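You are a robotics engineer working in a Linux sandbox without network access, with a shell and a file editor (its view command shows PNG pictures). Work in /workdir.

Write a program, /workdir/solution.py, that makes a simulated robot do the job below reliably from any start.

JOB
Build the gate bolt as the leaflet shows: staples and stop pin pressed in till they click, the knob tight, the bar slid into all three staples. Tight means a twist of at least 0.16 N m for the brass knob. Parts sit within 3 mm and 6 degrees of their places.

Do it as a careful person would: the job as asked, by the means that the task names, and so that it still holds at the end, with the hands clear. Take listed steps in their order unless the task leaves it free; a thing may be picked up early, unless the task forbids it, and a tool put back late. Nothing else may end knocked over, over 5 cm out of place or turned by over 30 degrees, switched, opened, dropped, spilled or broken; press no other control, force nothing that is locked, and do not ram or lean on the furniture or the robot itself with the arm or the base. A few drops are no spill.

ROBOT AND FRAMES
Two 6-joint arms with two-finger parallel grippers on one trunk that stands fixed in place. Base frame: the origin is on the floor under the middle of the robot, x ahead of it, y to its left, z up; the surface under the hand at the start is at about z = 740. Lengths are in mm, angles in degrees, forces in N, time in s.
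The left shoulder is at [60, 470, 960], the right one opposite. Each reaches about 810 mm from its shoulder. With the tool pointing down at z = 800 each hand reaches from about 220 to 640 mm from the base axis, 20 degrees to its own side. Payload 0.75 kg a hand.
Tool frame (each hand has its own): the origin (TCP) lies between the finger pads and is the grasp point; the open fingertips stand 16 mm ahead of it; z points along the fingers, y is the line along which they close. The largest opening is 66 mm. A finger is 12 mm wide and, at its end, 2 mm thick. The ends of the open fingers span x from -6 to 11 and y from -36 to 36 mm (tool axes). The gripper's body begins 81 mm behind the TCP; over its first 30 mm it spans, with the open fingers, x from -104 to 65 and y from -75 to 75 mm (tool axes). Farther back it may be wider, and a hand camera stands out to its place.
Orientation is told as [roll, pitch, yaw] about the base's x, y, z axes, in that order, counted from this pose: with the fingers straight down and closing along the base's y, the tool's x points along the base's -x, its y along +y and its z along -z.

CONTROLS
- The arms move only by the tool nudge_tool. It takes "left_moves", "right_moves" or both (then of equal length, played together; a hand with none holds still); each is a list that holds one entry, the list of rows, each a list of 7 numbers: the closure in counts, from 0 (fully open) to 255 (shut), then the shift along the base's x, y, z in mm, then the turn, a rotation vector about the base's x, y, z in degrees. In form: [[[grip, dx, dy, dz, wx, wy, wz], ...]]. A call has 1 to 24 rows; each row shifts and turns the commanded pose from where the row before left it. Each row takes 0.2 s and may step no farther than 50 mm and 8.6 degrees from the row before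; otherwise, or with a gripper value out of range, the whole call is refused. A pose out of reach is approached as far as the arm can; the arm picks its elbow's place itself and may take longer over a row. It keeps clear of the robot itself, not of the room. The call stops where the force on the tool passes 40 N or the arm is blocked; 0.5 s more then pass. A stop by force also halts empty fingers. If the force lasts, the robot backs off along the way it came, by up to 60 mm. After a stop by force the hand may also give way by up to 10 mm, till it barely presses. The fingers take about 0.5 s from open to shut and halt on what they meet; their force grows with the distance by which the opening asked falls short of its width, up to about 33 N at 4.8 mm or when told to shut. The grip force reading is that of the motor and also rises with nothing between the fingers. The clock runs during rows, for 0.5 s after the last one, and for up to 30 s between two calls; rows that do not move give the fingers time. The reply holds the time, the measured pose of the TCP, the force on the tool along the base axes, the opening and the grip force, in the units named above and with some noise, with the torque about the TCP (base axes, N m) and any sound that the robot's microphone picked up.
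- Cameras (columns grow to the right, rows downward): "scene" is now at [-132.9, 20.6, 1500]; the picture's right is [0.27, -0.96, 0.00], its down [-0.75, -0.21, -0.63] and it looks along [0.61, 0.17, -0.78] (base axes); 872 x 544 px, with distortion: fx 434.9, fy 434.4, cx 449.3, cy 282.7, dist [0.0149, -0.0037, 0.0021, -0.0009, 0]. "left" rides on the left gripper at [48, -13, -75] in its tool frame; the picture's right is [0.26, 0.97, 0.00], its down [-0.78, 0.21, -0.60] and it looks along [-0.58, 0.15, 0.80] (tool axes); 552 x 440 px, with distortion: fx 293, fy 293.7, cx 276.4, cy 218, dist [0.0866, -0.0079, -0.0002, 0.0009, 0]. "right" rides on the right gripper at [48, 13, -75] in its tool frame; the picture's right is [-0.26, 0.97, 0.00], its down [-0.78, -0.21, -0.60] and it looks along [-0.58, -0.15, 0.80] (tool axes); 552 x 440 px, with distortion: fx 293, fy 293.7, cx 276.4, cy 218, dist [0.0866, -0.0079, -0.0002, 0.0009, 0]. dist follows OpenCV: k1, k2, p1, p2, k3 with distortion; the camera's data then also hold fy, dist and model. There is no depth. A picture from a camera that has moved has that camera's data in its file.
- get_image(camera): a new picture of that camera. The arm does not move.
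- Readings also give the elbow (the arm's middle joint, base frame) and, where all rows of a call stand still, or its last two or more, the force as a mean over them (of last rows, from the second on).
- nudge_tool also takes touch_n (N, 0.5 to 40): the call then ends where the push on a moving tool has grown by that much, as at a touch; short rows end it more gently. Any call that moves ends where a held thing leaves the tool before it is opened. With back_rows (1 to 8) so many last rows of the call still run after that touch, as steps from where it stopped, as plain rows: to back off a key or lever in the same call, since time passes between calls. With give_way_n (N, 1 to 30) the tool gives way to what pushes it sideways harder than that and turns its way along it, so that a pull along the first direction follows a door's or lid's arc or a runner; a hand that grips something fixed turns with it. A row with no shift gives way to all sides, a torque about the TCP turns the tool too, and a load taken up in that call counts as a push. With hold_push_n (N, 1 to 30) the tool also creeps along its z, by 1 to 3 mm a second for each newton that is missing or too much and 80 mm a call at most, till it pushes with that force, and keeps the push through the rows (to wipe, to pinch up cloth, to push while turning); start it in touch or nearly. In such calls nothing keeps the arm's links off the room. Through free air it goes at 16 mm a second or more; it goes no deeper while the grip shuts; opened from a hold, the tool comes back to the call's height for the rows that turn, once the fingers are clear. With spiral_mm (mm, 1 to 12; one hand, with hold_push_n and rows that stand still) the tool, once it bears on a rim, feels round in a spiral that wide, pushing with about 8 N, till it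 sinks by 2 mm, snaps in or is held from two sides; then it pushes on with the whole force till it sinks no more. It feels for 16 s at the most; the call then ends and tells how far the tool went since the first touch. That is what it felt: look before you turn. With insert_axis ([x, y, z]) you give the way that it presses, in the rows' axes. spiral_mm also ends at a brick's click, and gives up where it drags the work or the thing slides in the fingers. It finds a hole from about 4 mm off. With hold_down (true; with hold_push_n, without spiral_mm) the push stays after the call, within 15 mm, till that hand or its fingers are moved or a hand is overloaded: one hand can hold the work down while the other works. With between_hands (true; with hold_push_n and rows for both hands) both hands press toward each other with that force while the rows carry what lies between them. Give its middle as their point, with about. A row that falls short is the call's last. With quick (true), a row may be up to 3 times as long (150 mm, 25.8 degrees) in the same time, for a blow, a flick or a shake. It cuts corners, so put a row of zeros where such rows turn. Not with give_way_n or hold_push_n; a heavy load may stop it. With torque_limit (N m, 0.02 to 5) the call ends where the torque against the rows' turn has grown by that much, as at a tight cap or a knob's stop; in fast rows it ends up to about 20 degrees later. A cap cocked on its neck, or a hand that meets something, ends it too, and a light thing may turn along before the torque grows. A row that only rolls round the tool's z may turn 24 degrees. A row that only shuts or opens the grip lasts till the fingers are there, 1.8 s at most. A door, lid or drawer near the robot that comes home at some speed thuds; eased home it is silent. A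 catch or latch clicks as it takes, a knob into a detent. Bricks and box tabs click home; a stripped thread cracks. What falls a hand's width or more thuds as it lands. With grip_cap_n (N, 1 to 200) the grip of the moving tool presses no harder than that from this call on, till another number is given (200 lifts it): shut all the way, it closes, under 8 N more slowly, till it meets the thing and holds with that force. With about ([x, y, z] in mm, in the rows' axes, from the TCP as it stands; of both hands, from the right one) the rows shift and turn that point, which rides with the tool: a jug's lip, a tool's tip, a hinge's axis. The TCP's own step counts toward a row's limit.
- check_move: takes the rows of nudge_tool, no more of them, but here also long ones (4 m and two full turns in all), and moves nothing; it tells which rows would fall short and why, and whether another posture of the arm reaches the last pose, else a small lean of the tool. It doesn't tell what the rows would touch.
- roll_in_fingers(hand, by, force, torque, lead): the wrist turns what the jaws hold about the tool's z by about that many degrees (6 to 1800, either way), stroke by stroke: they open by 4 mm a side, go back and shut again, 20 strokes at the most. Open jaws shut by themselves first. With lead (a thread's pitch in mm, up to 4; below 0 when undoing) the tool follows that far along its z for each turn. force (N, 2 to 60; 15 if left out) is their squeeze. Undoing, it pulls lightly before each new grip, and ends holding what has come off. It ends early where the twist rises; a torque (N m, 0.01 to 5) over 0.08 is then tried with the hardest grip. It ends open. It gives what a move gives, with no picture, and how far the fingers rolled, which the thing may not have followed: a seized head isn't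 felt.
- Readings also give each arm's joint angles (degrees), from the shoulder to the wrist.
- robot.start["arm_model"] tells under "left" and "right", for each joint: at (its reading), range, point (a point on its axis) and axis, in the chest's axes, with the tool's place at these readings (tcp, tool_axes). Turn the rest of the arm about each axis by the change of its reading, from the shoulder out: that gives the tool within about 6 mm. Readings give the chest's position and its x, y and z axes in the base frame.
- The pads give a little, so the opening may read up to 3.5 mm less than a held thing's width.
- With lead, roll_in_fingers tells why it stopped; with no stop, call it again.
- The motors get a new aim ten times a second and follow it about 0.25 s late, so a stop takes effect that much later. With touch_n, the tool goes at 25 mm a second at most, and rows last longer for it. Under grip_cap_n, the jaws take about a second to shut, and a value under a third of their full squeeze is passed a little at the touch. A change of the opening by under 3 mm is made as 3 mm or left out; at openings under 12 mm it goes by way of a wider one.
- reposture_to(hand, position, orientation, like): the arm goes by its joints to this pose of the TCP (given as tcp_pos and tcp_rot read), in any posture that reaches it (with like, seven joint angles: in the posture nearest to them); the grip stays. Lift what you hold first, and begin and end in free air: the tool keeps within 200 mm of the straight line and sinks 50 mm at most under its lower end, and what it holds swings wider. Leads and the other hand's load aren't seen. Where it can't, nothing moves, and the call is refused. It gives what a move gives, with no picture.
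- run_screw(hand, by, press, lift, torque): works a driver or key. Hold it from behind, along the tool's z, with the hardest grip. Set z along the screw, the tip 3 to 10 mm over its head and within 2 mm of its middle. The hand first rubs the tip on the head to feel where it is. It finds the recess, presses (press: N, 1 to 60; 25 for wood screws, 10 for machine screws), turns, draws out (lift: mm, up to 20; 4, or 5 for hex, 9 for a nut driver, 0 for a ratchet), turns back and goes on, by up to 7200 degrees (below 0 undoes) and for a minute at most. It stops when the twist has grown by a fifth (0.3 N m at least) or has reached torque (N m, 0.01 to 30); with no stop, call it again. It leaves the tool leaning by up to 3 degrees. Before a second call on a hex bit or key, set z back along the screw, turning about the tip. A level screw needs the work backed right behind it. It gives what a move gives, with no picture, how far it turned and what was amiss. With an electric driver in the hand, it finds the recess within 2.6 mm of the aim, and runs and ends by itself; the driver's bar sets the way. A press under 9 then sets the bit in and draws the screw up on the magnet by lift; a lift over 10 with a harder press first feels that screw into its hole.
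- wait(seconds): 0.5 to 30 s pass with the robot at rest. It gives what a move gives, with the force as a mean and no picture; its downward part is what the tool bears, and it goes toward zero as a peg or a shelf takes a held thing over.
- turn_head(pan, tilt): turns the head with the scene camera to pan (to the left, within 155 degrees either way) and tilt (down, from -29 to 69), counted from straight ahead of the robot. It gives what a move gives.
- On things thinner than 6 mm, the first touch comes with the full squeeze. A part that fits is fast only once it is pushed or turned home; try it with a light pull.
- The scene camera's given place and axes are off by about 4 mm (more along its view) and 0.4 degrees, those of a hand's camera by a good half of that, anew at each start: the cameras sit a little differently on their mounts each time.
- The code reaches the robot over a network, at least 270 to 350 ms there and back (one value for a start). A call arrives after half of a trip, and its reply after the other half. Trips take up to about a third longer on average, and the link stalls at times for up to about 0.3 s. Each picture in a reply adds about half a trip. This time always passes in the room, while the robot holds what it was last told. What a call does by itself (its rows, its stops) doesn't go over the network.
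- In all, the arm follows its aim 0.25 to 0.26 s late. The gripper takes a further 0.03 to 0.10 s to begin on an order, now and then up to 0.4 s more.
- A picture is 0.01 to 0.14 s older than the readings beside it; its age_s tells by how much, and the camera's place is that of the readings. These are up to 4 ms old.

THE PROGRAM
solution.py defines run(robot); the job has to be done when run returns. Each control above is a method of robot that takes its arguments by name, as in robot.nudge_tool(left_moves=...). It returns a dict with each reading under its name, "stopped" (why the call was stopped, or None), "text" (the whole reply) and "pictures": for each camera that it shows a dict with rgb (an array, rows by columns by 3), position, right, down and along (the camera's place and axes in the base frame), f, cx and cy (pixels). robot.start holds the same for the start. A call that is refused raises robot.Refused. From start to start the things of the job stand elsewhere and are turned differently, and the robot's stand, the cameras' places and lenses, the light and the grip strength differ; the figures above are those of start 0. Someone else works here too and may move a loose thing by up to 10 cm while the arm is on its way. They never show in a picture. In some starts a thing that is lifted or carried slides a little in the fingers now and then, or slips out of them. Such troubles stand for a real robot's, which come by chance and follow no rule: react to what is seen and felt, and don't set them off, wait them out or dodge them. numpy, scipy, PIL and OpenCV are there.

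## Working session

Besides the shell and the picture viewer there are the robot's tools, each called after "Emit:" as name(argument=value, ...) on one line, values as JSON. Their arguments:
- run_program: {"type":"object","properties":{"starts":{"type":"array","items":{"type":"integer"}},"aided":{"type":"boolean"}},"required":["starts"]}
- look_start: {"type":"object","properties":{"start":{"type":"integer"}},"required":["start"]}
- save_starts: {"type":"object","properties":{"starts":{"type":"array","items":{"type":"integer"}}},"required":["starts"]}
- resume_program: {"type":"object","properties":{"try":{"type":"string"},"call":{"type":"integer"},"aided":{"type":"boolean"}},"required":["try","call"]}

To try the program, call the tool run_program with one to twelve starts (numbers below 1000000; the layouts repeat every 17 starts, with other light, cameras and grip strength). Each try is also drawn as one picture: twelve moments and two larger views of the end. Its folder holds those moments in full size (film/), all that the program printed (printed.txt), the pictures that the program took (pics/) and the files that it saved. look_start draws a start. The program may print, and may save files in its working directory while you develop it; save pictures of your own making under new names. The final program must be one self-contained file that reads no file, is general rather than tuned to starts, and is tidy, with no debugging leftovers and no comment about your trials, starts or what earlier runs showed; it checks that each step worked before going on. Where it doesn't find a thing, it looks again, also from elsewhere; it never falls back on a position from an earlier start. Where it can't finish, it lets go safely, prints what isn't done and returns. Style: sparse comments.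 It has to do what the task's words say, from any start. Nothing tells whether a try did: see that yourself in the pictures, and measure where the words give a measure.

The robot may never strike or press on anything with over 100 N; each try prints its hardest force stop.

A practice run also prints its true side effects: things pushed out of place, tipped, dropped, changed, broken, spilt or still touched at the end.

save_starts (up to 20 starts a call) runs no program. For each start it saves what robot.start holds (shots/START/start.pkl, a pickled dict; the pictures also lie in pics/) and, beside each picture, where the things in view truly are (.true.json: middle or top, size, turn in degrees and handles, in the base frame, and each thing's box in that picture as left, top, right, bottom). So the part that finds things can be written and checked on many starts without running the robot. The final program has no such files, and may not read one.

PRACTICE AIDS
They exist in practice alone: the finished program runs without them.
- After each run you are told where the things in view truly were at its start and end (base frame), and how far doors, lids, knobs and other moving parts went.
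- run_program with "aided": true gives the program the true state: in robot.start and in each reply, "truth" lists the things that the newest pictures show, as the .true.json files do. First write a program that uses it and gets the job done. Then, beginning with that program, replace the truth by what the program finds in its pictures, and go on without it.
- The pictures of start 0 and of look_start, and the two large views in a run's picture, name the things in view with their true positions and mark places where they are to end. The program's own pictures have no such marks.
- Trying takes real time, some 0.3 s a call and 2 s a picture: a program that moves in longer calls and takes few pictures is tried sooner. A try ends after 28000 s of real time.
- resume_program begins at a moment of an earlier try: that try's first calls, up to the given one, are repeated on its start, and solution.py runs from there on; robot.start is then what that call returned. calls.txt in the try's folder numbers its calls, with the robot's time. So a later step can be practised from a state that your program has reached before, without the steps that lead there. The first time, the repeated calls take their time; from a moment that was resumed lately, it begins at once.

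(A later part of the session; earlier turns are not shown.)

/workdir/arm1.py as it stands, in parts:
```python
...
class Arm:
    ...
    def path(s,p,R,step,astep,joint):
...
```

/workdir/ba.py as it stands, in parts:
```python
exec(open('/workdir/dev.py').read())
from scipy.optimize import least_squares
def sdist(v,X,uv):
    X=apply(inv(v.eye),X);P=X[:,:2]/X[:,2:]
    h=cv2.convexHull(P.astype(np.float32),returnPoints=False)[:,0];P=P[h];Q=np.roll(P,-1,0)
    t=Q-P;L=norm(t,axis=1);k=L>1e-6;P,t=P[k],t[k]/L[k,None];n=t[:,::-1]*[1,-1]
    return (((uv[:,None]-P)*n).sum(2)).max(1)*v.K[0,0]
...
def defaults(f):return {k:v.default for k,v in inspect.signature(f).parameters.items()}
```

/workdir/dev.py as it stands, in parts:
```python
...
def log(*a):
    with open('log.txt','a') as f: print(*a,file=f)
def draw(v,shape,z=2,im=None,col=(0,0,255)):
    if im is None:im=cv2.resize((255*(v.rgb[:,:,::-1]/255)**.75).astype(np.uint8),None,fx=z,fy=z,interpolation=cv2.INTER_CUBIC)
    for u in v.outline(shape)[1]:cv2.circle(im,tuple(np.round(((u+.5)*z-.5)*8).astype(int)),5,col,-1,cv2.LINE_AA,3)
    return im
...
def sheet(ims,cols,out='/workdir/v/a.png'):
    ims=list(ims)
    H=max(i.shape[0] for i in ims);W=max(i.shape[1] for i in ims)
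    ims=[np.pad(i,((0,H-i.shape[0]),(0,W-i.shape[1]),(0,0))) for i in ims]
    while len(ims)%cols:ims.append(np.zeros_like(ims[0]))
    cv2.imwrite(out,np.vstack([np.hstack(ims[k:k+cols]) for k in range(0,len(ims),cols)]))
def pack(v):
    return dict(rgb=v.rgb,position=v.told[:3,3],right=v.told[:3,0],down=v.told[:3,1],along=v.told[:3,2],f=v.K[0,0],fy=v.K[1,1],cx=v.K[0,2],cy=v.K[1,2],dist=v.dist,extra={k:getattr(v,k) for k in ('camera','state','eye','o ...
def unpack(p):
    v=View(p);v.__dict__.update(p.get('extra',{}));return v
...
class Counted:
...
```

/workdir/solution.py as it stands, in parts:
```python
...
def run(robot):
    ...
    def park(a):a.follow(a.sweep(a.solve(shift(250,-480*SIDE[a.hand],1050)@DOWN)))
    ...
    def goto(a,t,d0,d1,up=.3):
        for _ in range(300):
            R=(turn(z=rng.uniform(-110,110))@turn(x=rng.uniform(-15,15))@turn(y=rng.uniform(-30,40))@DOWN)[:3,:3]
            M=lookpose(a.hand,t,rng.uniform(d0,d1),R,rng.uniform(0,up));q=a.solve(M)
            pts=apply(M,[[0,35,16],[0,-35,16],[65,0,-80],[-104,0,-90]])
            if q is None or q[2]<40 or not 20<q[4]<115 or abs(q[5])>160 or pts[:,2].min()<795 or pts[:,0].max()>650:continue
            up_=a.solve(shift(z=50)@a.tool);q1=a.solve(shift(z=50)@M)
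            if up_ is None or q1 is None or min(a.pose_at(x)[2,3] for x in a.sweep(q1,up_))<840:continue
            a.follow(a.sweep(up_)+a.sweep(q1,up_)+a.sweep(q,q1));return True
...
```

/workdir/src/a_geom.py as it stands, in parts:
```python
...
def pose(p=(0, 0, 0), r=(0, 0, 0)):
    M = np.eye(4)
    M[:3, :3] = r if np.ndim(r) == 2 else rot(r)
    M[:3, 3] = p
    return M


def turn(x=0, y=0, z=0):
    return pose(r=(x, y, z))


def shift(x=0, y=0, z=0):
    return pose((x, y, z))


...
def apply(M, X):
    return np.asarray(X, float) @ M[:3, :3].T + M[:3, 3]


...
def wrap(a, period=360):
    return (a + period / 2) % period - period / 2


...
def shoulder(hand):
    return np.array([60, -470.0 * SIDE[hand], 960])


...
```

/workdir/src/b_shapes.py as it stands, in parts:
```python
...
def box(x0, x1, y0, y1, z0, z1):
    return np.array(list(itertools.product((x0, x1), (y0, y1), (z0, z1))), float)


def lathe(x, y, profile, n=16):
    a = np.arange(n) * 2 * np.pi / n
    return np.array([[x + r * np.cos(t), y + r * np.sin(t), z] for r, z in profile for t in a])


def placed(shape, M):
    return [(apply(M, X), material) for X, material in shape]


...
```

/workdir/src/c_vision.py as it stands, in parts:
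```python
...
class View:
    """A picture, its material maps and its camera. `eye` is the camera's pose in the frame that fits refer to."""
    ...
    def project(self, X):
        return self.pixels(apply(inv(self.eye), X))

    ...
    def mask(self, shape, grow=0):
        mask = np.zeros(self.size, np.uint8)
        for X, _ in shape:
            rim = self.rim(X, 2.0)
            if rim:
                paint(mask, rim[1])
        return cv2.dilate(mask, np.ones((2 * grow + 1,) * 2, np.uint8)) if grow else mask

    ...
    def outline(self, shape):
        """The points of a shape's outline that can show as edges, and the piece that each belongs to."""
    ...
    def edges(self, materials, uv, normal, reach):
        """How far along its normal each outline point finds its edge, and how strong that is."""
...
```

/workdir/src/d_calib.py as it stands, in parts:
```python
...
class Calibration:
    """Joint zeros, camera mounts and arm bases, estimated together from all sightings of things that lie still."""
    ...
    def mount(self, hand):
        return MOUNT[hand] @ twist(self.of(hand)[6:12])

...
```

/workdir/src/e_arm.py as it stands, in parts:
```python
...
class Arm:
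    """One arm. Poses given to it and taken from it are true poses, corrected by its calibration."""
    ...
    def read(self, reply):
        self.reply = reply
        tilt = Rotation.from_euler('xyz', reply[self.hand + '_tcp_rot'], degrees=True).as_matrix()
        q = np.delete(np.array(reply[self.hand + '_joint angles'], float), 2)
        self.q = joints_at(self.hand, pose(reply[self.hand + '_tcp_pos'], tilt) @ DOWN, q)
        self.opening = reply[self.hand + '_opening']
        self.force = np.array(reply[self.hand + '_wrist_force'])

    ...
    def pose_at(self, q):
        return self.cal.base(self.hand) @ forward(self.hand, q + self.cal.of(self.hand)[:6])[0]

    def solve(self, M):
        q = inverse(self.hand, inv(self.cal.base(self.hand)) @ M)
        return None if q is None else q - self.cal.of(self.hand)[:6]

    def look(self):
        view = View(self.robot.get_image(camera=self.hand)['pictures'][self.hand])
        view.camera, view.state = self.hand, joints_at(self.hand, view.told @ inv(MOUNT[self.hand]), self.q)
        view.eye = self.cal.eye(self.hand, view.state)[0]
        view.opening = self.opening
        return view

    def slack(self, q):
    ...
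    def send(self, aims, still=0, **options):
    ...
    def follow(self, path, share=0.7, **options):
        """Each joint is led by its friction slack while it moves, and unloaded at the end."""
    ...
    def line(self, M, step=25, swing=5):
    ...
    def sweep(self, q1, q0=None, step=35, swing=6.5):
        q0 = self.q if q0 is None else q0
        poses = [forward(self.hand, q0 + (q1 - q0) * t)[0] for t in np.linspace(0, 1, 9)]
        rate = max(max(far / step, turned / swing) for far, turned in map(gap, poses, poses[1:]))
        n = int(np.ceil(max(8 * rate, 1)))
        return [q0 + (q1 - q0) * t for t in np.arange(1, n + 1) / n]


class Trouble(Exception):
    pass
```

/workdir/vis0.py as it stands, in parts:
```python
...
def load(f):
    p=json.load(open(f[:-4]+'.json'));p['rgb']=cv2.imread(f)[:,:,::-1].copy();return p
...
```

Emit:
run_program(starts=[0], aided=true)

```text
start 0: the program crashed; ended at 104 s after 42 calls; force stops 0; side effects: none; picture: runs/010_start0/film.png
truly, at the start (base frame, mm): oak show board middle [558.0, 98.0, 758.0], turned -86.0 degrees; back plate middle [403.0, 539.0, 753.0], turned 66.0 degrees; keeper plate middle [351.0, 354.0, 757.0], turned 44.0 degrees; slide bar middle [515.0, 417.0, 754.0], turned -168.0 degrees; guide staple middle [357.0, 183.0, 747.0], turned 163.0 degrees; guide staple middle [573.0, -258.0, 747.0], turned 4.0 degrees; guide staple middle [314.0, 8.0, 747.0], turned -56.0 degrees; brass knob middle [302.0, -158.0, 753.0], turned -145.0 degrees; stop pin middle [343.0, -347.0, 748.0], turned -60.0 degrees; staple rack middle [370.0, -180.0, 752.0], turned -90.0 degrees; plate rest middle [381.0, 389.0, 747.0], turned -72.0 degrees
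truly, at the end (base frame, mm): oak show board middle [558.0, 98.0, 758.0], turned -86.0 degrees; back plate middle [403.0, 539.0, 753.0], turned 66.0 degrees; keeper plate middle [351.0, 354.0, 757.0], turned 44.0 degrees; slide bar middle [515.0, 417.0, 754.0], turned -168.0 degrees; guide staple middle [357.0, 183.0, 747.0], turned 163.0 degrees; guide staple middle [573.0, -258.0, 747.0], turned 4.0 degrees; guide staple middle [314.0, 8.0, 747.0], turned -56.0 degrees; brass knob middle [302.0, -158.0, 753.0], turned -145.0 degrees; stop pin middle [343.0, -347.0, 748.0], turned -60.0 degrees; staple rack middle [370.0, -180.0, 752.0], turned -90.0 degrees; leaflet middle [770.0, 124.0, 873.0], turned -96.0 degrees; plate rest middle [381.0, 389.0, 747.0], turned -72.0 degrees
Traceback (most recent call last):
  File "solution.py", line 37, in run
    a.follow(a.sweep(a.solve(shift(z=60)@a.tool)));park(a)
             ~~~~~~~^^^^^^^^^^^^^^^^^^^^^^^^^^^^^
  File "/workdir/src/e_arm.py", line 85, in sweep
    poses = [forward(self.hand, q0 + (q1 - q0) * t)[0] for t in np.linspace(0, 1, 9)]
                                      ~~~^~~~
TypeError: unsupported operand type(s) for -: 'NoneType' and 'float'
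```

```bash
cd /workdir; cat > t5.py <<'E'
from dev import *
s=pickle.load(open('shots/0/start.pkl','rb'))
print([j['range'] for j in s['arm_model']['left']['joints']] if 'joints' in s['arm_model']['left'] else s['arm_model']['left'])
for i in range(17):
    for f in glob.glob(f'shots/{i}/pics/*.true.json'):
        for t in json.load(open(f))['things']:
            if t['name']=='leaflet':print(i,t)
E
python t5.py | cut -c1-400
python - <<'E'
import re
s=open('/workdir/src/e_arm.py').read()
s=s.replace('''    def look(self):''','''    def raised(self, q, height):
        """The joints for the same pose higher up, drawn in as far as the reach demands."""
        M = shift(z=height) @ self.pose_at(q)
        wrist = apply(M, -HAND * EZ) - shoulder(self.hand)
        M[:3, 3] -= wrist * max(0, 1 - REACH / norm(wrist))
        high = self.solve(M)
        high[5] = q[5] + wrap(high[5] - q[5])
        return high

    def look(self):''').replace("SLACK = ","REACH = 585.0\nSLACK = ")
open('/workdir/src/e_arm.py','w').write(s)
s=open('/workdir/solution.py').read()
s=s.replace("a.follow(a.sweep(a.solve(shift(z=60)@a.tool)));park(a)","a.follow(a.sweep(a.raised(a.q,60)));park(a)").replace("up_=a.solve(shift(z=50)@a.tool);q1=a.solve(shift(z=50)@M)","up_=a.raised(a.q,50);q1=a.raised(q,50)")
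open('/workdir/solution.py','w').write(s)
E
```

```text
{'at': [50.31, 9.0, 0.0, 73.72, 0.04, 98.6, 50.2], 'range': [[-175.0, 175.0], [-104.0, 70.0], [0.0, 0.0], [2.0, 178.0], [-175.0, 175.0], [-105.0, 126.0], [-175.0, 175.0]], 'point': [[60.0, 470.0, -48.0], [60.0, 470.0, 0.0], [60.0, 470.0, 0.0], [127.5, 388.6, 287.0], [254.2, 236.0, 312.4], [317.6, 159.7, 325.0], [316.0, 161.5, 220.3]], 'axis': [[0.0, 0.0, -1.0], [0.7695, 0.6387, 0.0], [0.0, 0.0, 0.
```

Emit:
run_program(starts=[0], aided=true)

```text
start 0: the program ran to its end; ended at 173 s after 67 calls; force stops 0; side effects: none; picture: runs/011_start0/film.png
truly, at the start (base frame, mm): oak show board middle [558.0, 98.0, 758.0], turned -86.0 degrees; back plate middle [403.0, 539.0, 753.0], turned 66.0 degrees; keeper plate middle [351.0, 354.0, 757.0], turned 44.0 degrees; slide bar middle [515.0, 417.0, 754.0], turned -168.0 degrees; guide staple middle [357.0, 183.0, 747.0], turned 163.0 degrees; guide staple middle [573.0, -258.0, 747.0], turned 4.0 degrees; guide staple middle [314.0, 8.0, 747.0], turned -56.0 degrees; brass knob middle [302.0, -158.0, 753.0], turned -145.0 degrees; stop pin middle [343.0, -347.0, 748.0], turned -60.0 degrees; staple rack middle [370.0, -180.0, 752.0], turned -90.0 degrees; plate rest middle [381.0, 389.0, 747.0], turned -72.0 degrees
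truly, at the end (base frame, mm): oak show board middle [558.0, 98.0, 758.0], turned -86.0 degrees; back plate middle [403.0, 539.0, 753.0], turned 66.0 degrees; keeper plate middle [351.0, 354.0, 757.0], turned 44.0 degrees; slide bar middle [515.0, 417.0, 754.0], turned -168.0 degrees; guide staple middle [357.0, 183.0, 747.0], turned 163.0 degrees; guide staple middle [573.0, -258.0, 747.0], turned 4.0 degrees; guide staple middle [314.0, 8.0, 747.0], turned -56.0 degrees; brass knob middle [302.0, -158.0, 753.0], turned -145.0 degrees; stop pin middle [343.0, -347.0, 748.0], turned -60.0 degrees; staple rack middle [370.0, -180.0, 752.0], turned -90.0 degrees; plate rest middle [381.0, 389.0, 747.0], turned -72.0 degrees; leaflet middle [770.0, 124.0, 873.0], turned -96.0 degrees
```

```bash
cd /workdir; cat > t5.py <<'E'
from dev import *
out=pickle.load(open('runs/011_start0/log.pkl','rb'))
ims=[]
for n,p,t in out:
    if n!='grip':continue
    v=unpack(p);T,o=t
    # rectify on the plane through the tool axis facing the camera
    d=inv(T)[:3,:3]@(v.eye[:3,3]-T[:3,3]);ax=0 if abs(d[0])<abs(d[1]) else 1
    s=2.5;a,z=np.meshgrid(np.arange(-110,110,1/s),np.arange(-190,30,1/s))
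    X=np.zeros(a.shape+(3,));X[...,ax]=a;X[...,2]=z
    uv=v.project(apply(T,X));im=cv2.remap((255*(v.rgb[:,:,::-1]/255)**.5).astype(np.uint8),uv[...,0].astype('f4'),uv[...,1].astype('f4'),cv2.INTER_CUBIC)
    for g in range(-100,101,20):cv2.line(im,(int((g+110)*s),0),(int((g+110)*s),10 if g else 550),(0,0,255));cv2.putText(im,str(g),(int((g+110)*s)-12,22),0,.35,(0,0,255))
    for g in range(-180,21,20):cv2.line(im,(0,int((g+190)*s)),(10 if g else 550,int((g+190)*s)),(0,0,255));cv2.putText(im,str(g),(12,int((g+190)*s)+3),0,.35,(0,0,255))
    cv2.putText(im,'xy'[ax]+f' o={o} cam {d.round()}',(60,540),0,.5,(255,0,0));ims.append(im)
print(len(ims));sheet(ims,3)
E
python t5.py; grep -h leaflet -r runs/*/pics/*.true.json | head -1 | grep -o '"name": "leaflet[^}]*'; tail -5 runs/011_start0/log.txt
```

```text
4
ck 49
0 [  48.09   36.82  119.01  163.65   65.71 -175.06]
90 [ 48.09  36.82 119.01 163.65  65.71  94.94]
180 [ 48.09  36.82 119.01 163.65  65.71   4.94]
-90 [ 48.09  36.82 119.01 163.65  65.71 -85.06]grep: runs/*/pics/*.true.json: No such file or directory
```

View /workdir/v/a.png

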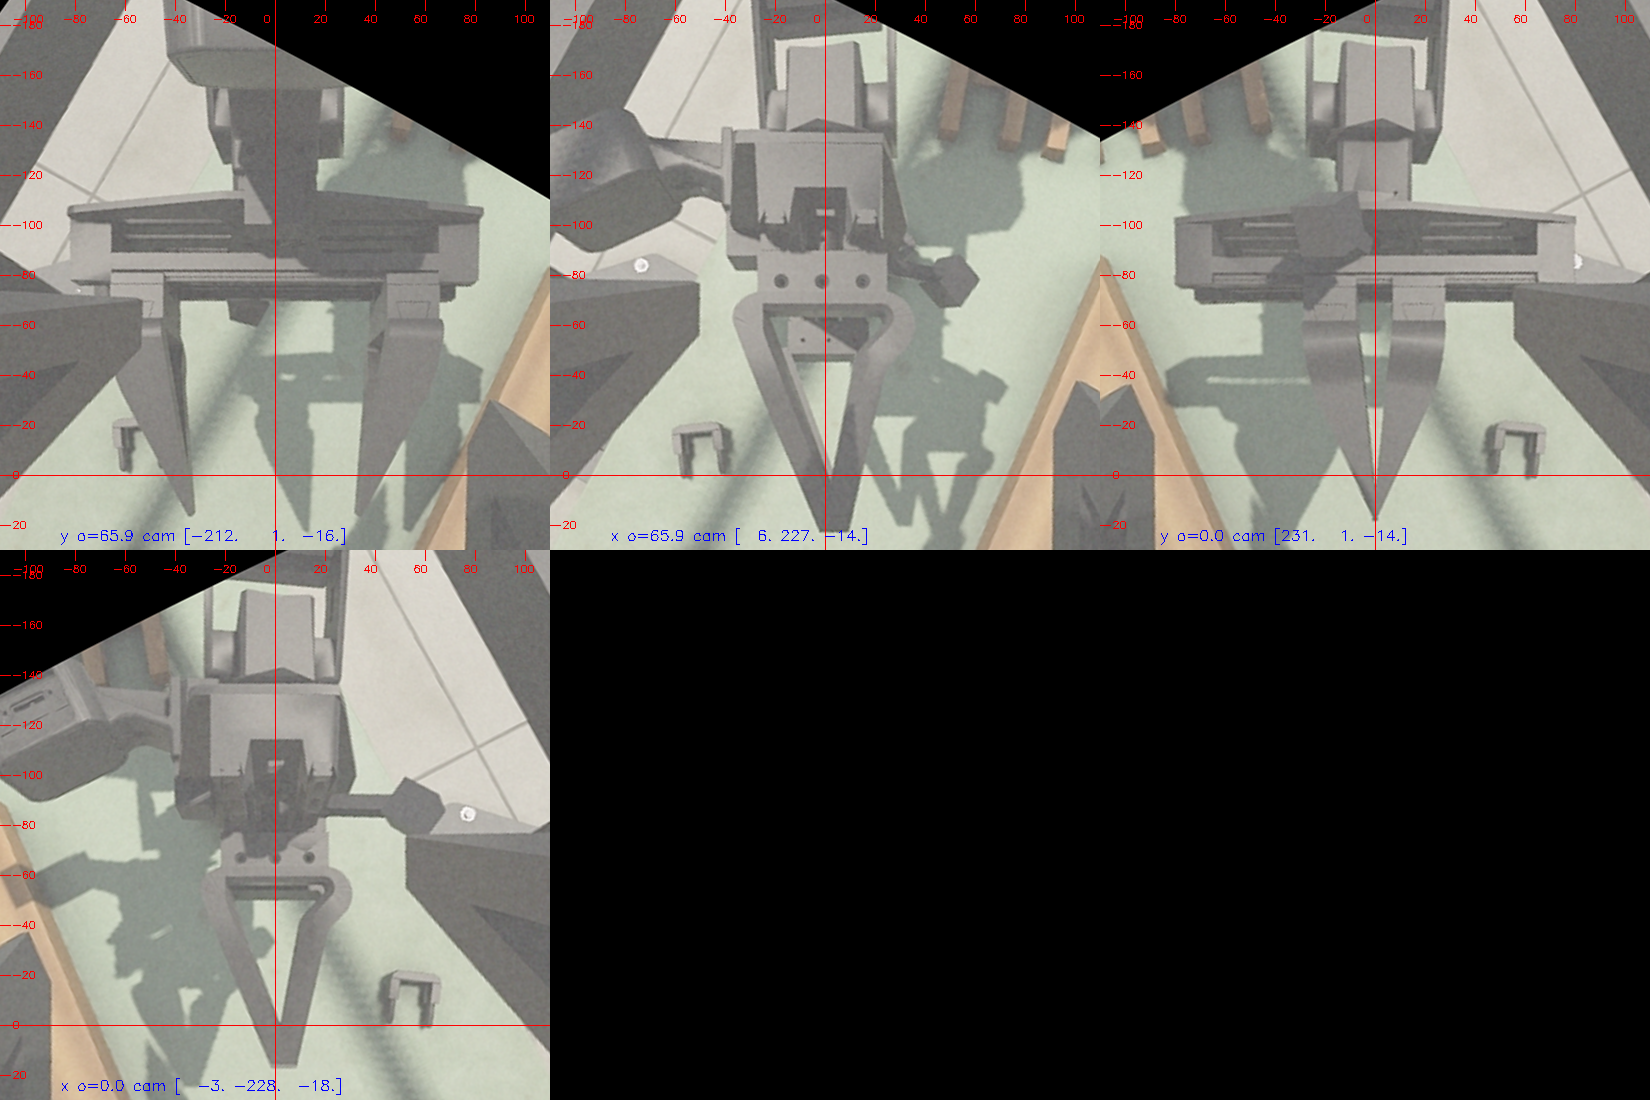

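```bash
cd /workdir; cat > t5.py <<'E'
exec(open('/workdir/ba.py').read())
out,xl,xr=pickle.load(open('t8.pkl','rb'))
cal=Calibration();cal.x[:18]=xl[:18];cal.x[18:36]=xr[18:36]
def finger(xa=-2.5,xb=8.5,zt=16.5,y0=0,y1=1.5,xc=-24,xd=20,yi=6,yo=25,yi2=6,kx=18,kz=-53,kr=10,ky=26):
    blade=np.array([[x,y,zt] for x in(xa,xb) for y in(y0,y1)]+[[xc,yi2,-48],[xc,yo,-48],[xd,yi,-42],[xd,yo,-42]])
    a=np.arange(16)*np.pi/8
    kn=np.array([[kx+kr*np.cos(t),y,kz+kr*np.sin(t)] for t in a for y in(yi+1,ky)]+[[x,y,z] for x in(-24,20) for y in (yi+1,ky) for z in(-50,-70)])
    return [blade,kn]
def both(p,o):return [(X*[1,s,1]+[0,s*o/2,0],'steel') for s in(1,-1) for X in finger(**p)]
p0=defaults(finger);names=list(p0);x=np.r_[[p0[k] for k in names],np.zeros(6)].astype(float);X0=x.copy();n=len(names)
vs=[unpack(out[i][1]) for i in list(range(47,53))+list(range(88,94))]
def eye(v,x):
    v.eye=shift(*x[n+(3 if v.camera=='right' else 0):][:3])@cal.mount(v.camera);return v
for reach in(20,12,7,5,3,2):
    obs=[]
    for v in vs:
        sh=both(dict(zip(names,x)),v.opening);pts,uv,nr,pc=eye(v,x).outline(sh)
        off,st=v.edges(np.array(['metal']*len(uv)),uv,nr,reach);k=st>.3
        e=(uv+nr*off[:,None])[k];obs.append((cv2.undistortPoints(e.reshape(-1,1,2),v.K,v.dist)[:,0],pc[k]))
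    def res(x):
        r=[]
        for v,o in zip(vs,obs):
            sh=both(dict(zip(names,x)),v.opening);eye(v,x)
            for k in np.unique(o[1]):
                X=sh[k][0];X=X[apply(inv(v.eye),X)[:,2]>5]
                r.append(sdist(v,X,o[0][o[1]==k])*(1 if k%2==0 else .3))
        r=np.concatenate(r);s=max(reach/4,.7);r=np.sign(r)*np.sqrt(np.log1p((r/s)**2))*s
        return np.r_[r,(x-X0)[:n]/1.0,(x-X0)[n:]/.3]
    x=least_squares(res,x,max_nfev=8).x
print({k:round(float(a),2) for k,a in zip(names,x)},x[n:])
sheet([draw(eye(v,x),both(dict(zip(names,x)),v.opening),1) for v in vs[::2]+vs[5::6]],3)
E
time python t5.py
```

```text
{'xa': -1.41, 'xb': 8.44, 'zt': 16.22, 'y0': -0.13, 'y1': 1.96, 'xc': -24.71, 'xd': 19.99, 'yi': 7.17, 'yo': 27.56, 'yi2': 6.37, 'kx': 17.28, 'kz': -50.47, 'kr': 10.88, 'ky': 25.53} [ 0.   -0.03  0.26  0.06 -0.27  0.9 ]
real	0m12.491s
user	0m16.257s
sys	0m0.416s
```

View /workdir/v/a.png

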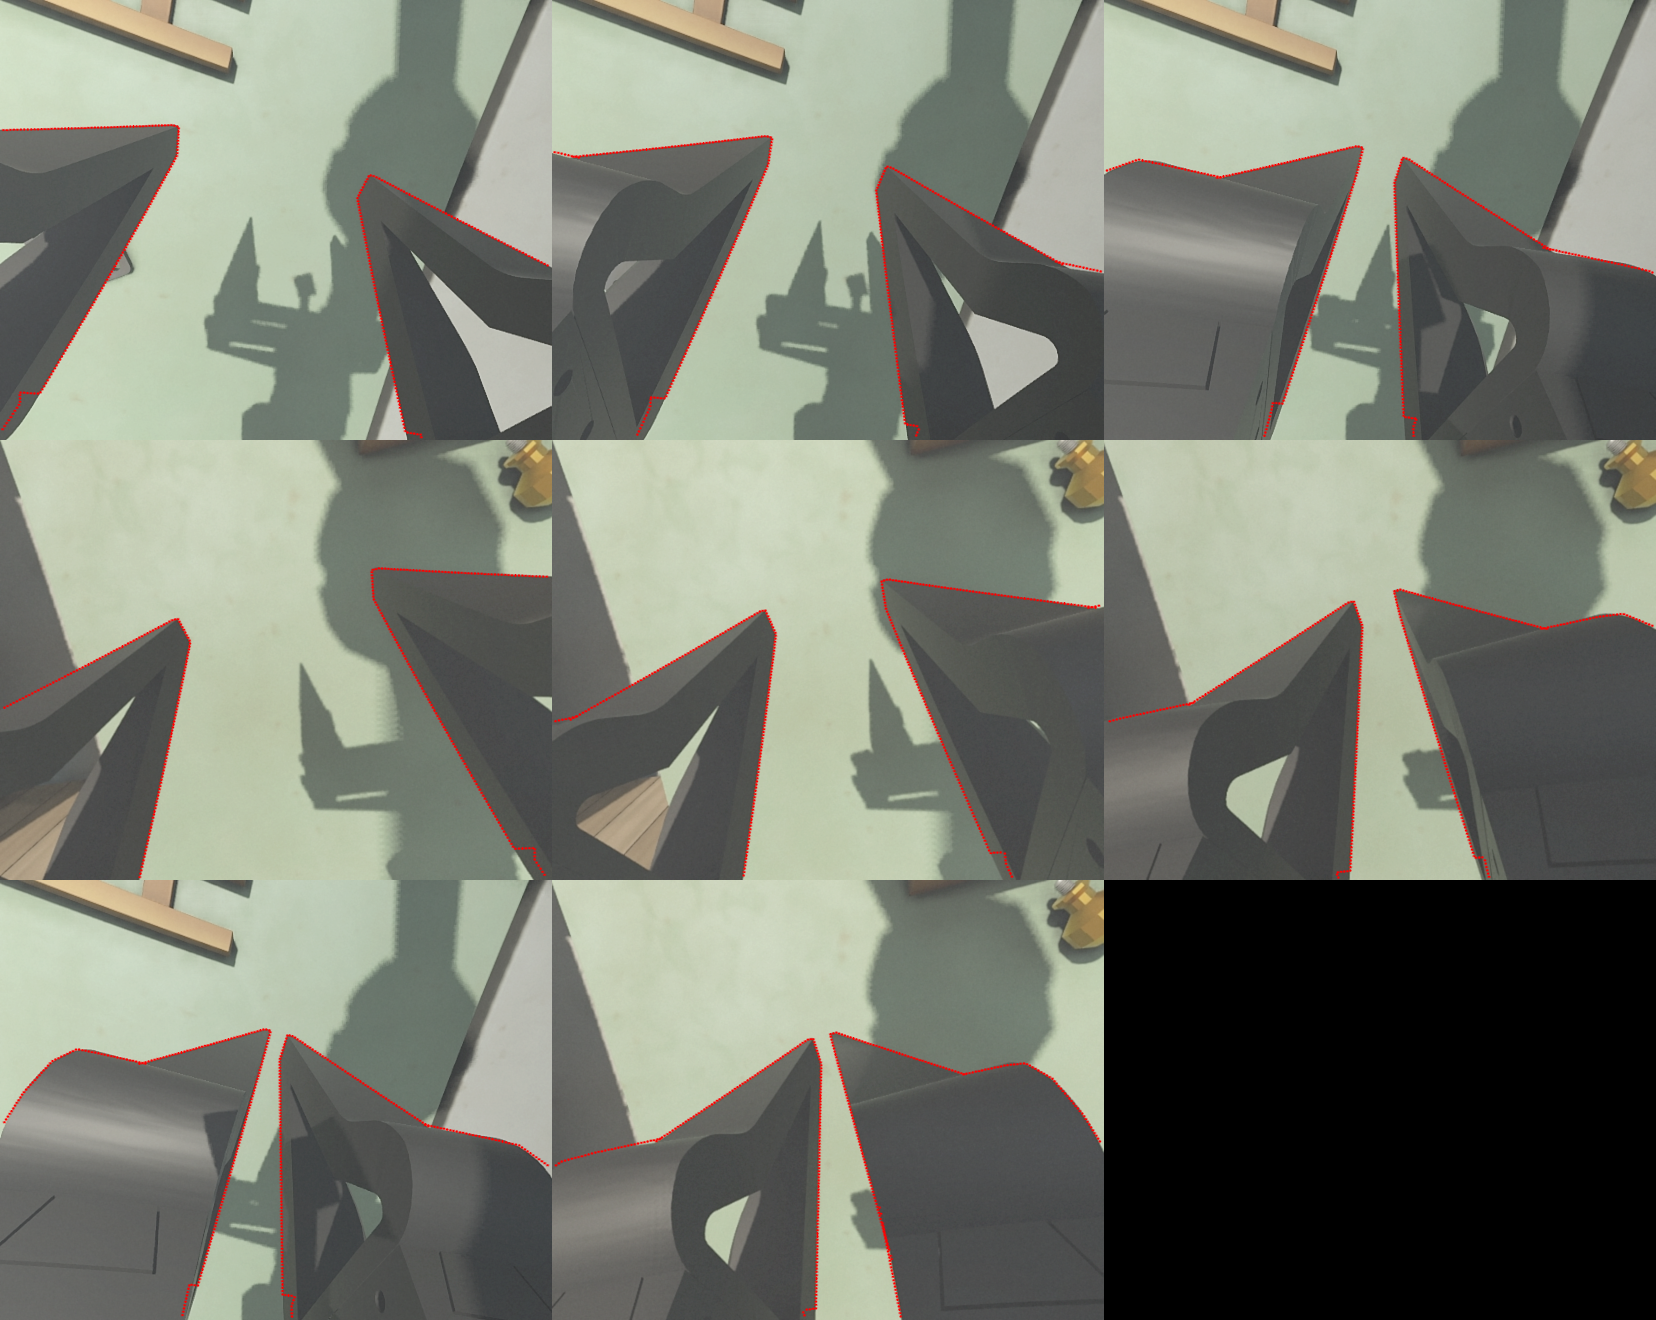

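```bash
cd /workdir
cat >> src/b_shapes.py <<'E'

# The gripper, in the tool's frame. TIP lies between the ends of the fingers.
TIP = np.array([3.5, 0, 16.2])
BLADE = np.r_[box(-1.4, 8.4, -0.1, 2, 16.2, 16.2), box(-24.7, -24.7, 6.4, 27.6, -48, -48), box(20, 20, 7.2, 27.6, -42, -42)]
KNUCKLE = np.r_[lathe(17.3, -50.5, [(10.9, 8.2), (10.9, 25.5)])[:, [0, 2, 1]], box(-28, 20, 7, 25.5, -70, -48)]


def fingers(opening, pieces=(BLADE, KNUCKLE)):
    return [(X * [1, s, 1] + [0, s * opening / 2, 0], 'metal') for s in (1, -1) for X in pieces]


def lattice(x0, x1, y0, y1, z0, z1, step=16):
    axes = [np.linspace(a, b, int(np.ceil((b - a) / step)) + 1) for a, b in ((x0, x1), (y0, y1), (z0, z1))]
    X = np.array(list(itertools.product(*axes)))
    return X[((X == X.min(0)) | (X == X.max(0))).any(1)]


BODY = np.concatenate([lattice(-24, 24, -75, 75, -100, -72), lattice(-38, 32, -36, 36, -140, -84, 24), lattice(-34, 34, -34, 34, -240, -150, 34)]
                      + [lattice(x, x, -27, 27, z, z) for x, z in ((38, -78), (52, -70), (65, -82), (52, -95), (-55, -100),
                                                                   (-70, -92), (-85, -84), (-104, -96), (-104, -112), (-80, -135))])
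FINGER = np.concatenate([BLADE[[0, 2, 4, 6]] + (BLADE[[8, 10, 16, 18]] - BLADE[[0, 2, 4, 6]]) * t for t in (0, 0.08, 0.17, 0.3, 0.45, 0.6, 0.8, 1)]
                        + [box(-27, 28, 8, 26, -56, -56)])
E
cat > t5.py <<'E'
from dev import *
out=pickle.load(open('runs/011_start0/log.pkl','rb'))
print([t for t in out[0][2] if t['name']=='leaflet']);print(len(BODY),len(FINGER))
ims=[]
for i in range(17):
    s=pickle.load(open(f'shots/{i}/start.pkl','rb'));v=View(s['pictures']['scene'])
    x,y=np.meshgrid(np.arange(950,200,-2.5),np.arange(750,-750,-2.5),indexing='ij');uv=v.project(np.stack([x,y,x*0+740],-1))
    im=cv2.remap(v.rgb[:,:,::-1],uv[...,0].astype('f4'),uv[...,1].astype('f4'),cv2.INTER_CUBIC)
    for c in(470,-470):cv2.circle(im,(int((750-c)/2.5),int((950-60)/2.5)),int(585/2.5),(0,0,255))
    for g in(300,500,700):cv2.line(im,(0,int((950-g)/2.5)),(20,int((950-g)/2.5)),(255,0,0))
    cv2.putText(im,str(i),(5,15),0,.6,(0,0,255),2);ims.append(im)
sheet(ims,3)
E
python t5.py
```

```text
[]
254 40
```

View /workdir/v/a.png

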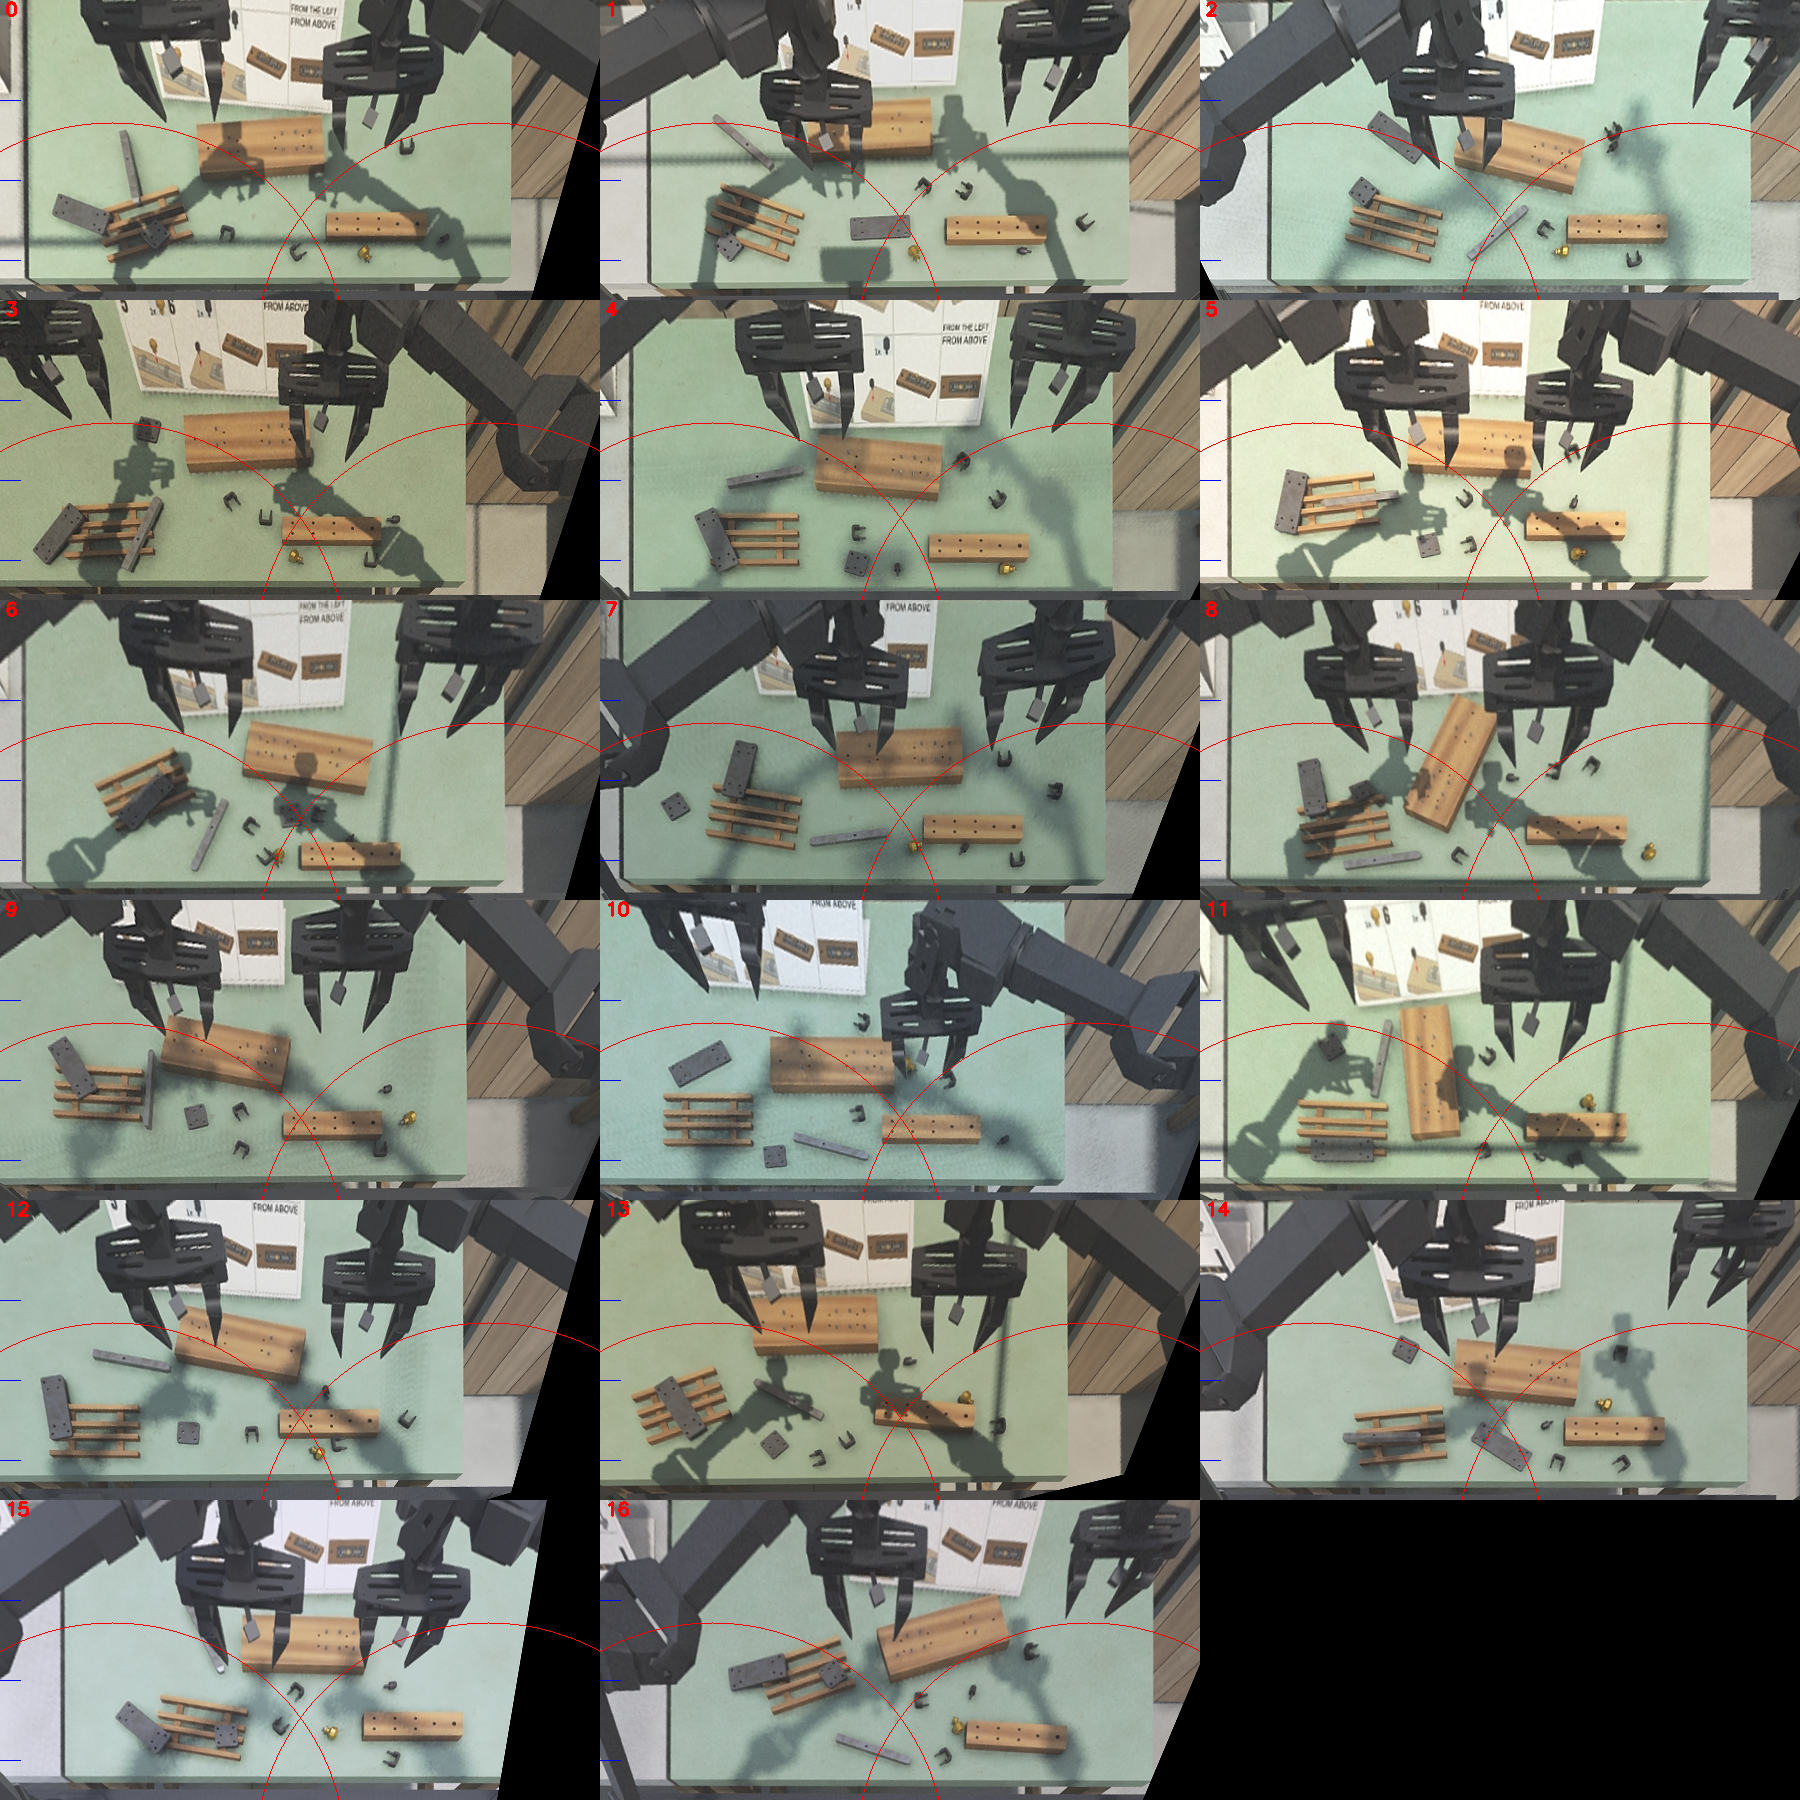

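```bash
cd /workdir
cat > src/f_room.py <<'E'


class Thing:
    def __init__(self, name, shape, M, solids=None):
        self.name, self.shape, self.pose = name, shape, M
        solids = solids or [X for X, material in shape if material != 'hole']
        self.lo, self.hi = np.array([X.min(0) for X in solids]), np.array([X.max(0) for X in solids])
        self.skin = np.concatenate([lattice(*np.c_[lo, hi].ravel(), 12) for lo, hi in zip(self.lo, self.hi)])
        self.middle = (self.lo.min(0) + self.hi.max(0)) / 2
        self.radius = norm(self.hi.max(0) - self.middle)

    @property
    def centre(self):
        return apply(self.pose, self.middle)

    def at(self, M):
        other = copy.copy(self)
        other.pose = M
        return other

    def distance(self, X, horizon=60):
        X = X[norm(X - self.centre, axis=1) < self.radius + horizon]
        if not len(X):
            return horizon
        X = apply(inv(self.pose), X)[:, None]
        out = np.maximum(self.lo - X, X - self.hi)
        return min(horizon, (norm(np.maximum(out, 0), axis=2) + np.minimum(out.max(2), 0)).min())


def spread(poses, X):
    poses = np.reshape(poses, (-1, 4, 4))
    return (np.einsum('pij,nj->pni', poses[:, :3, :3], X) + poses[:, None, :3, 3]).reshape(-1, 3)


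def finger_points(opening):
    return np.concatenate([FINGER * [1, s, 1] + [0, s * opening / 2, 0] for s in (1, -1)])


def clearance(X, things, table=True):
    return min([X[:, 2].min() - TABLE if table else 60] + [thing.distance(X) for thing in things])


def grasp(point, approach, closing):
    """The tool's pose with the ends of the fingers at a point."""
    z = np.asarray(approach, float) / norm(approach)
    y = closing - z * (z @ closing)
    R = np.c_[np.cross(y, z), y, z] / [norm(y), norm(y), 1]
    return pose(point - R @ TIP, R)


def ease(q):
    """How far a posture stays from the arm's limits and from its straight elbow and wrist, in degrees."""
    if q is None:
        return -99
    return min(q[2] - 36, 160 - q[2], 62 - q[1], q[1] + 60, 160 - abs(q[3]), q[4] - 16, 120 - q[4], 168 - abs(q[5]), 120 - abs(q[0]))
E
python - <<'E'
s=open('/workdir/src/e_arm.py').read()
s=s.replace('''        view.opening = self.opening
        return view
''','''        view.opening, view.tool = self.opening, view.eye @ inv(self.cal.mount(self.hand))
        view.hidden = view.mask(placed(fingers(self.opening), view.tool), 3)
        return view
''')
s=s.replace('''

class Trouble''','''
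    def route(self, goal, things, load=None):
        """Joint angles that lead to the goal, over the things where need be."""
        X = np.r_[BODY, finger_points(self.opening), np.zeros((0, 3)) if load is None else load]
        room = lambda qs: clearance(spread([self.pose_at(q) for q in qs], X), things)
        need = min(30, room([self.q]) - 1, room([goal]) - 1)
        best = None
        for rise, fall in ((0, 0), (40, 40), (80, 80), (80, 140), (140, 80), (140, 140), (200, 200)):
            a, b = self.raised(self.q, rise), self.raised(goal, fall)
            middle = self.sweep(b, a)
            path = (self.sweep(a) if rise else []) + middle + (self.sweep(goal, b) if fall else [])
            margin = min(room(path) - need, room(middle) - min(35, 10 + 2.5 * len(middle)))
            if best is None or margin > best[0]:
                best = margin, path
            if margin >= 0:
                break
        return best[1]

    def travel(self, M, things, load=None):
        goal = self.solve(M)
        if goal is None:
            raise Trouble('out of reach')
        return self.follow(self.route(goal, things, load))

    def miss(self, M, point=TIP):
        return apply(self.tool, point) - apply(M, point), gap(self.tool, M)[1]

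    def settle(self, M, within=0.7, point=TIP, tries=6):
        for _ in range(tries):
            off, turned = self.miss(M, point)
            if norm(off) < within and turned < max(within, 0.8):
                return True
            self.follow(self.line(M, 8, 3))
        return False

    def shut(self, count, **options):
        self.grip = count
        return self.send([], still=4, **options)


class Trouble''')
open('/workdir/src/e_arm.py','w').write(s)
s=open('/workdir/dev.py').read()
s=s.replace("('camera','state','eye','opening')","('camera','state','eye','opening','tool','hidden')")
s+='''
KIND={'oak show board':BOARD,'back plate':BACK,'keeper plate':KEEPER,'slide bar':BAR,'guide staple':STAPLE,'brass knob':KNOB,'stop pin':PIN,'plate rest':REST,'staple rack':RACK}
def from_truth(t):
    n=t['name'];c=np.array(t['centre'],float);Z=turn(z=t['yaw'])
    if n=='leaflet':return None
    if n in('guide staple','brass knob','stop pin'):M=pose(c)@Z@turn(y=90)@shift(z={'g':-1.1,'b':-12.8,'s':-5}[n[0]])
    elif n=='oak show board':M=pose([c[0],c[1],768])@Z
    elif n=='slide bar':M=pose(c)@Z
    else:M=pose(c)@Z@shift(z=-t['size'][2]/2)
    return Thing(n,KIND[n],M,[box(-95,95,-9,9,-6,6)] if n=='slide bar' else None)
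def snap(a,name):
    v=a.look();pickle.dump(pack(v),open(f'view_{name}.pkl','wb'));return v
def show(a,tag=''):
    r=a.reply;h=a.hand
    log(tag,'tip',apply(a.tool,TIP),'F',np.array(r[h+'_wrist_force']),'M',np.array(r[h+'_moment']),'o',a.opening,'g',r[h+'_grasp_force'],'t',r['t'],'stop',r['stopped'])
def save(name,robot,*state):pickle.dump((robot.n,state),open(f'ck_{name}.pkl','wb'));log('ck',name,robot.n)
'''
open('/workdir/dev.py','w').write(s)
E
cat > solution.py <<'E'
import sys;sys.path.insert(0,'/workdir')
from dev import *
def run(robot):
    n,cal,aims,truth=pickle.load(open('/workdir/runs/011_start0/ck0.pkl','rb'));robot=Counted(robot,n)
    a=Arm(robot,'left',cal);things=[t for t in map(from_truth,truth) if t]
    P=grasp([450,200,765],-EZ,EY)
    a.travel(P,things);show(a,'travel');a.shut(255)
    for i in range(4):a.settle(P,tries=1);show(a,'settle')
    def raw(rows,**o):
        r=robot.nudge_tool(left_moves=[[[255,*x] for x in rows]],**o);a.read(r);a.aim=a.q.copy();return r
    for tn in (2,5):
        r=raw([[0,0,-5,0,0,0]]*8,touch_n=tn);show(a,f'touch {tn}');log(r['text'])
        raw([[0]*6]*4);show(a,'still')
        for i in range(6):raw([[0,0,-3,0,0,0]]+[[0]*6]*3);show(a,'push3')
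        for i in range(6):raw([[0,0,5,0,0,0]]+[[0]*6]*3);show(a,'back5')
        a.settle(P);show(a,'settle')
    for hp in(5,15,30):
        a.settle(shift(z=-20)@P);show(a,'settle')
        r=raw([[0]*6]*15,hold_push_n=hp);show(a,f'hold {hp}');log(r['text'])
        raw([[0]*6]*4);show(a,'still')
        for i in range(3):raw([[0,0,5,0,0,0]]+[[0]*6]*3);show(a,'back5')
        a.settle(P);show(a,'settle')
E
```

```text
(no output)
```

Emit:
resume_program(try="011_start0", call=49, aided=true)

```text
start 0: the program ran to its end; ended at 269 s after 80 calls; force stops 1, the hardest at 40 N; side effects: none; picture: runs/012_start0/film.png
truly, at the start (base frame, mm): oak show board middle [558.0, 98.0, 758.0], turned -86.0 degrees; back plate middle [403.0, 539.0, 753.0], turned 66.0 degrees; keeper plate middle [351.0, 354.0, 757.0], turned 44.0 degrees; slide bar middle [515.0, 417.0, 754.0], turned -168.0 degrees; guide staple middle [357.0, 183.0, 747.0], turned 163.0 degrees; guide staple middle [573.0, -258.0, 747.0], turned 4.0 degrees; guide staple middle [314.0, 8.0, 747.0], turned -56.0 degrees; brass knob middle [302.0, -158.0, 753.0], turned -145.0 degrees; stop pin middle [343.0, -347.0, 748.0], turned -60.0 degrees; staple rack middle [370.0, -180.0, 752.0], turned -90.0 degrees; plate rest middle [381.0, 389.0, 747.0], turned -72.0 degrees
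truly, at the end (base frame, mm): oak show board middle [558.0, 98.0, 758.0], turned -86.0 degrees; back plate middle [403.0, 539.0, 753.0], turned 66.0 degrees; keeper plate middle [351.0, 354.0, 757.0], turned 44.0 degrees; slide bar middle [515.0, 417.0, 754.0], turned -168.0 degrees; guide staple middle [357.0, 183.0, 747.0], turned 163.0 degrees; guide staple middle [573.0, -258.0, 747.0], turned 4.0 degrees; guide staple middle [314.0, 8.0, 747.0], turned -56.0 degrees; brass knob middle [302.0, -158.0, 753.0], turned -145.0 degrees; stop pin middle [343.0, -347.0, 748.0], turned -60.0 degrees; plate rest middle [381.0, 389.0, 747.0], turned -72.0 degrees; leaflet middle [770.0, 124.0, 873.0], turned -96.0 degrees; staple rack middle [370.0, -180.0, 752.0], turned -90.0 degrees
```

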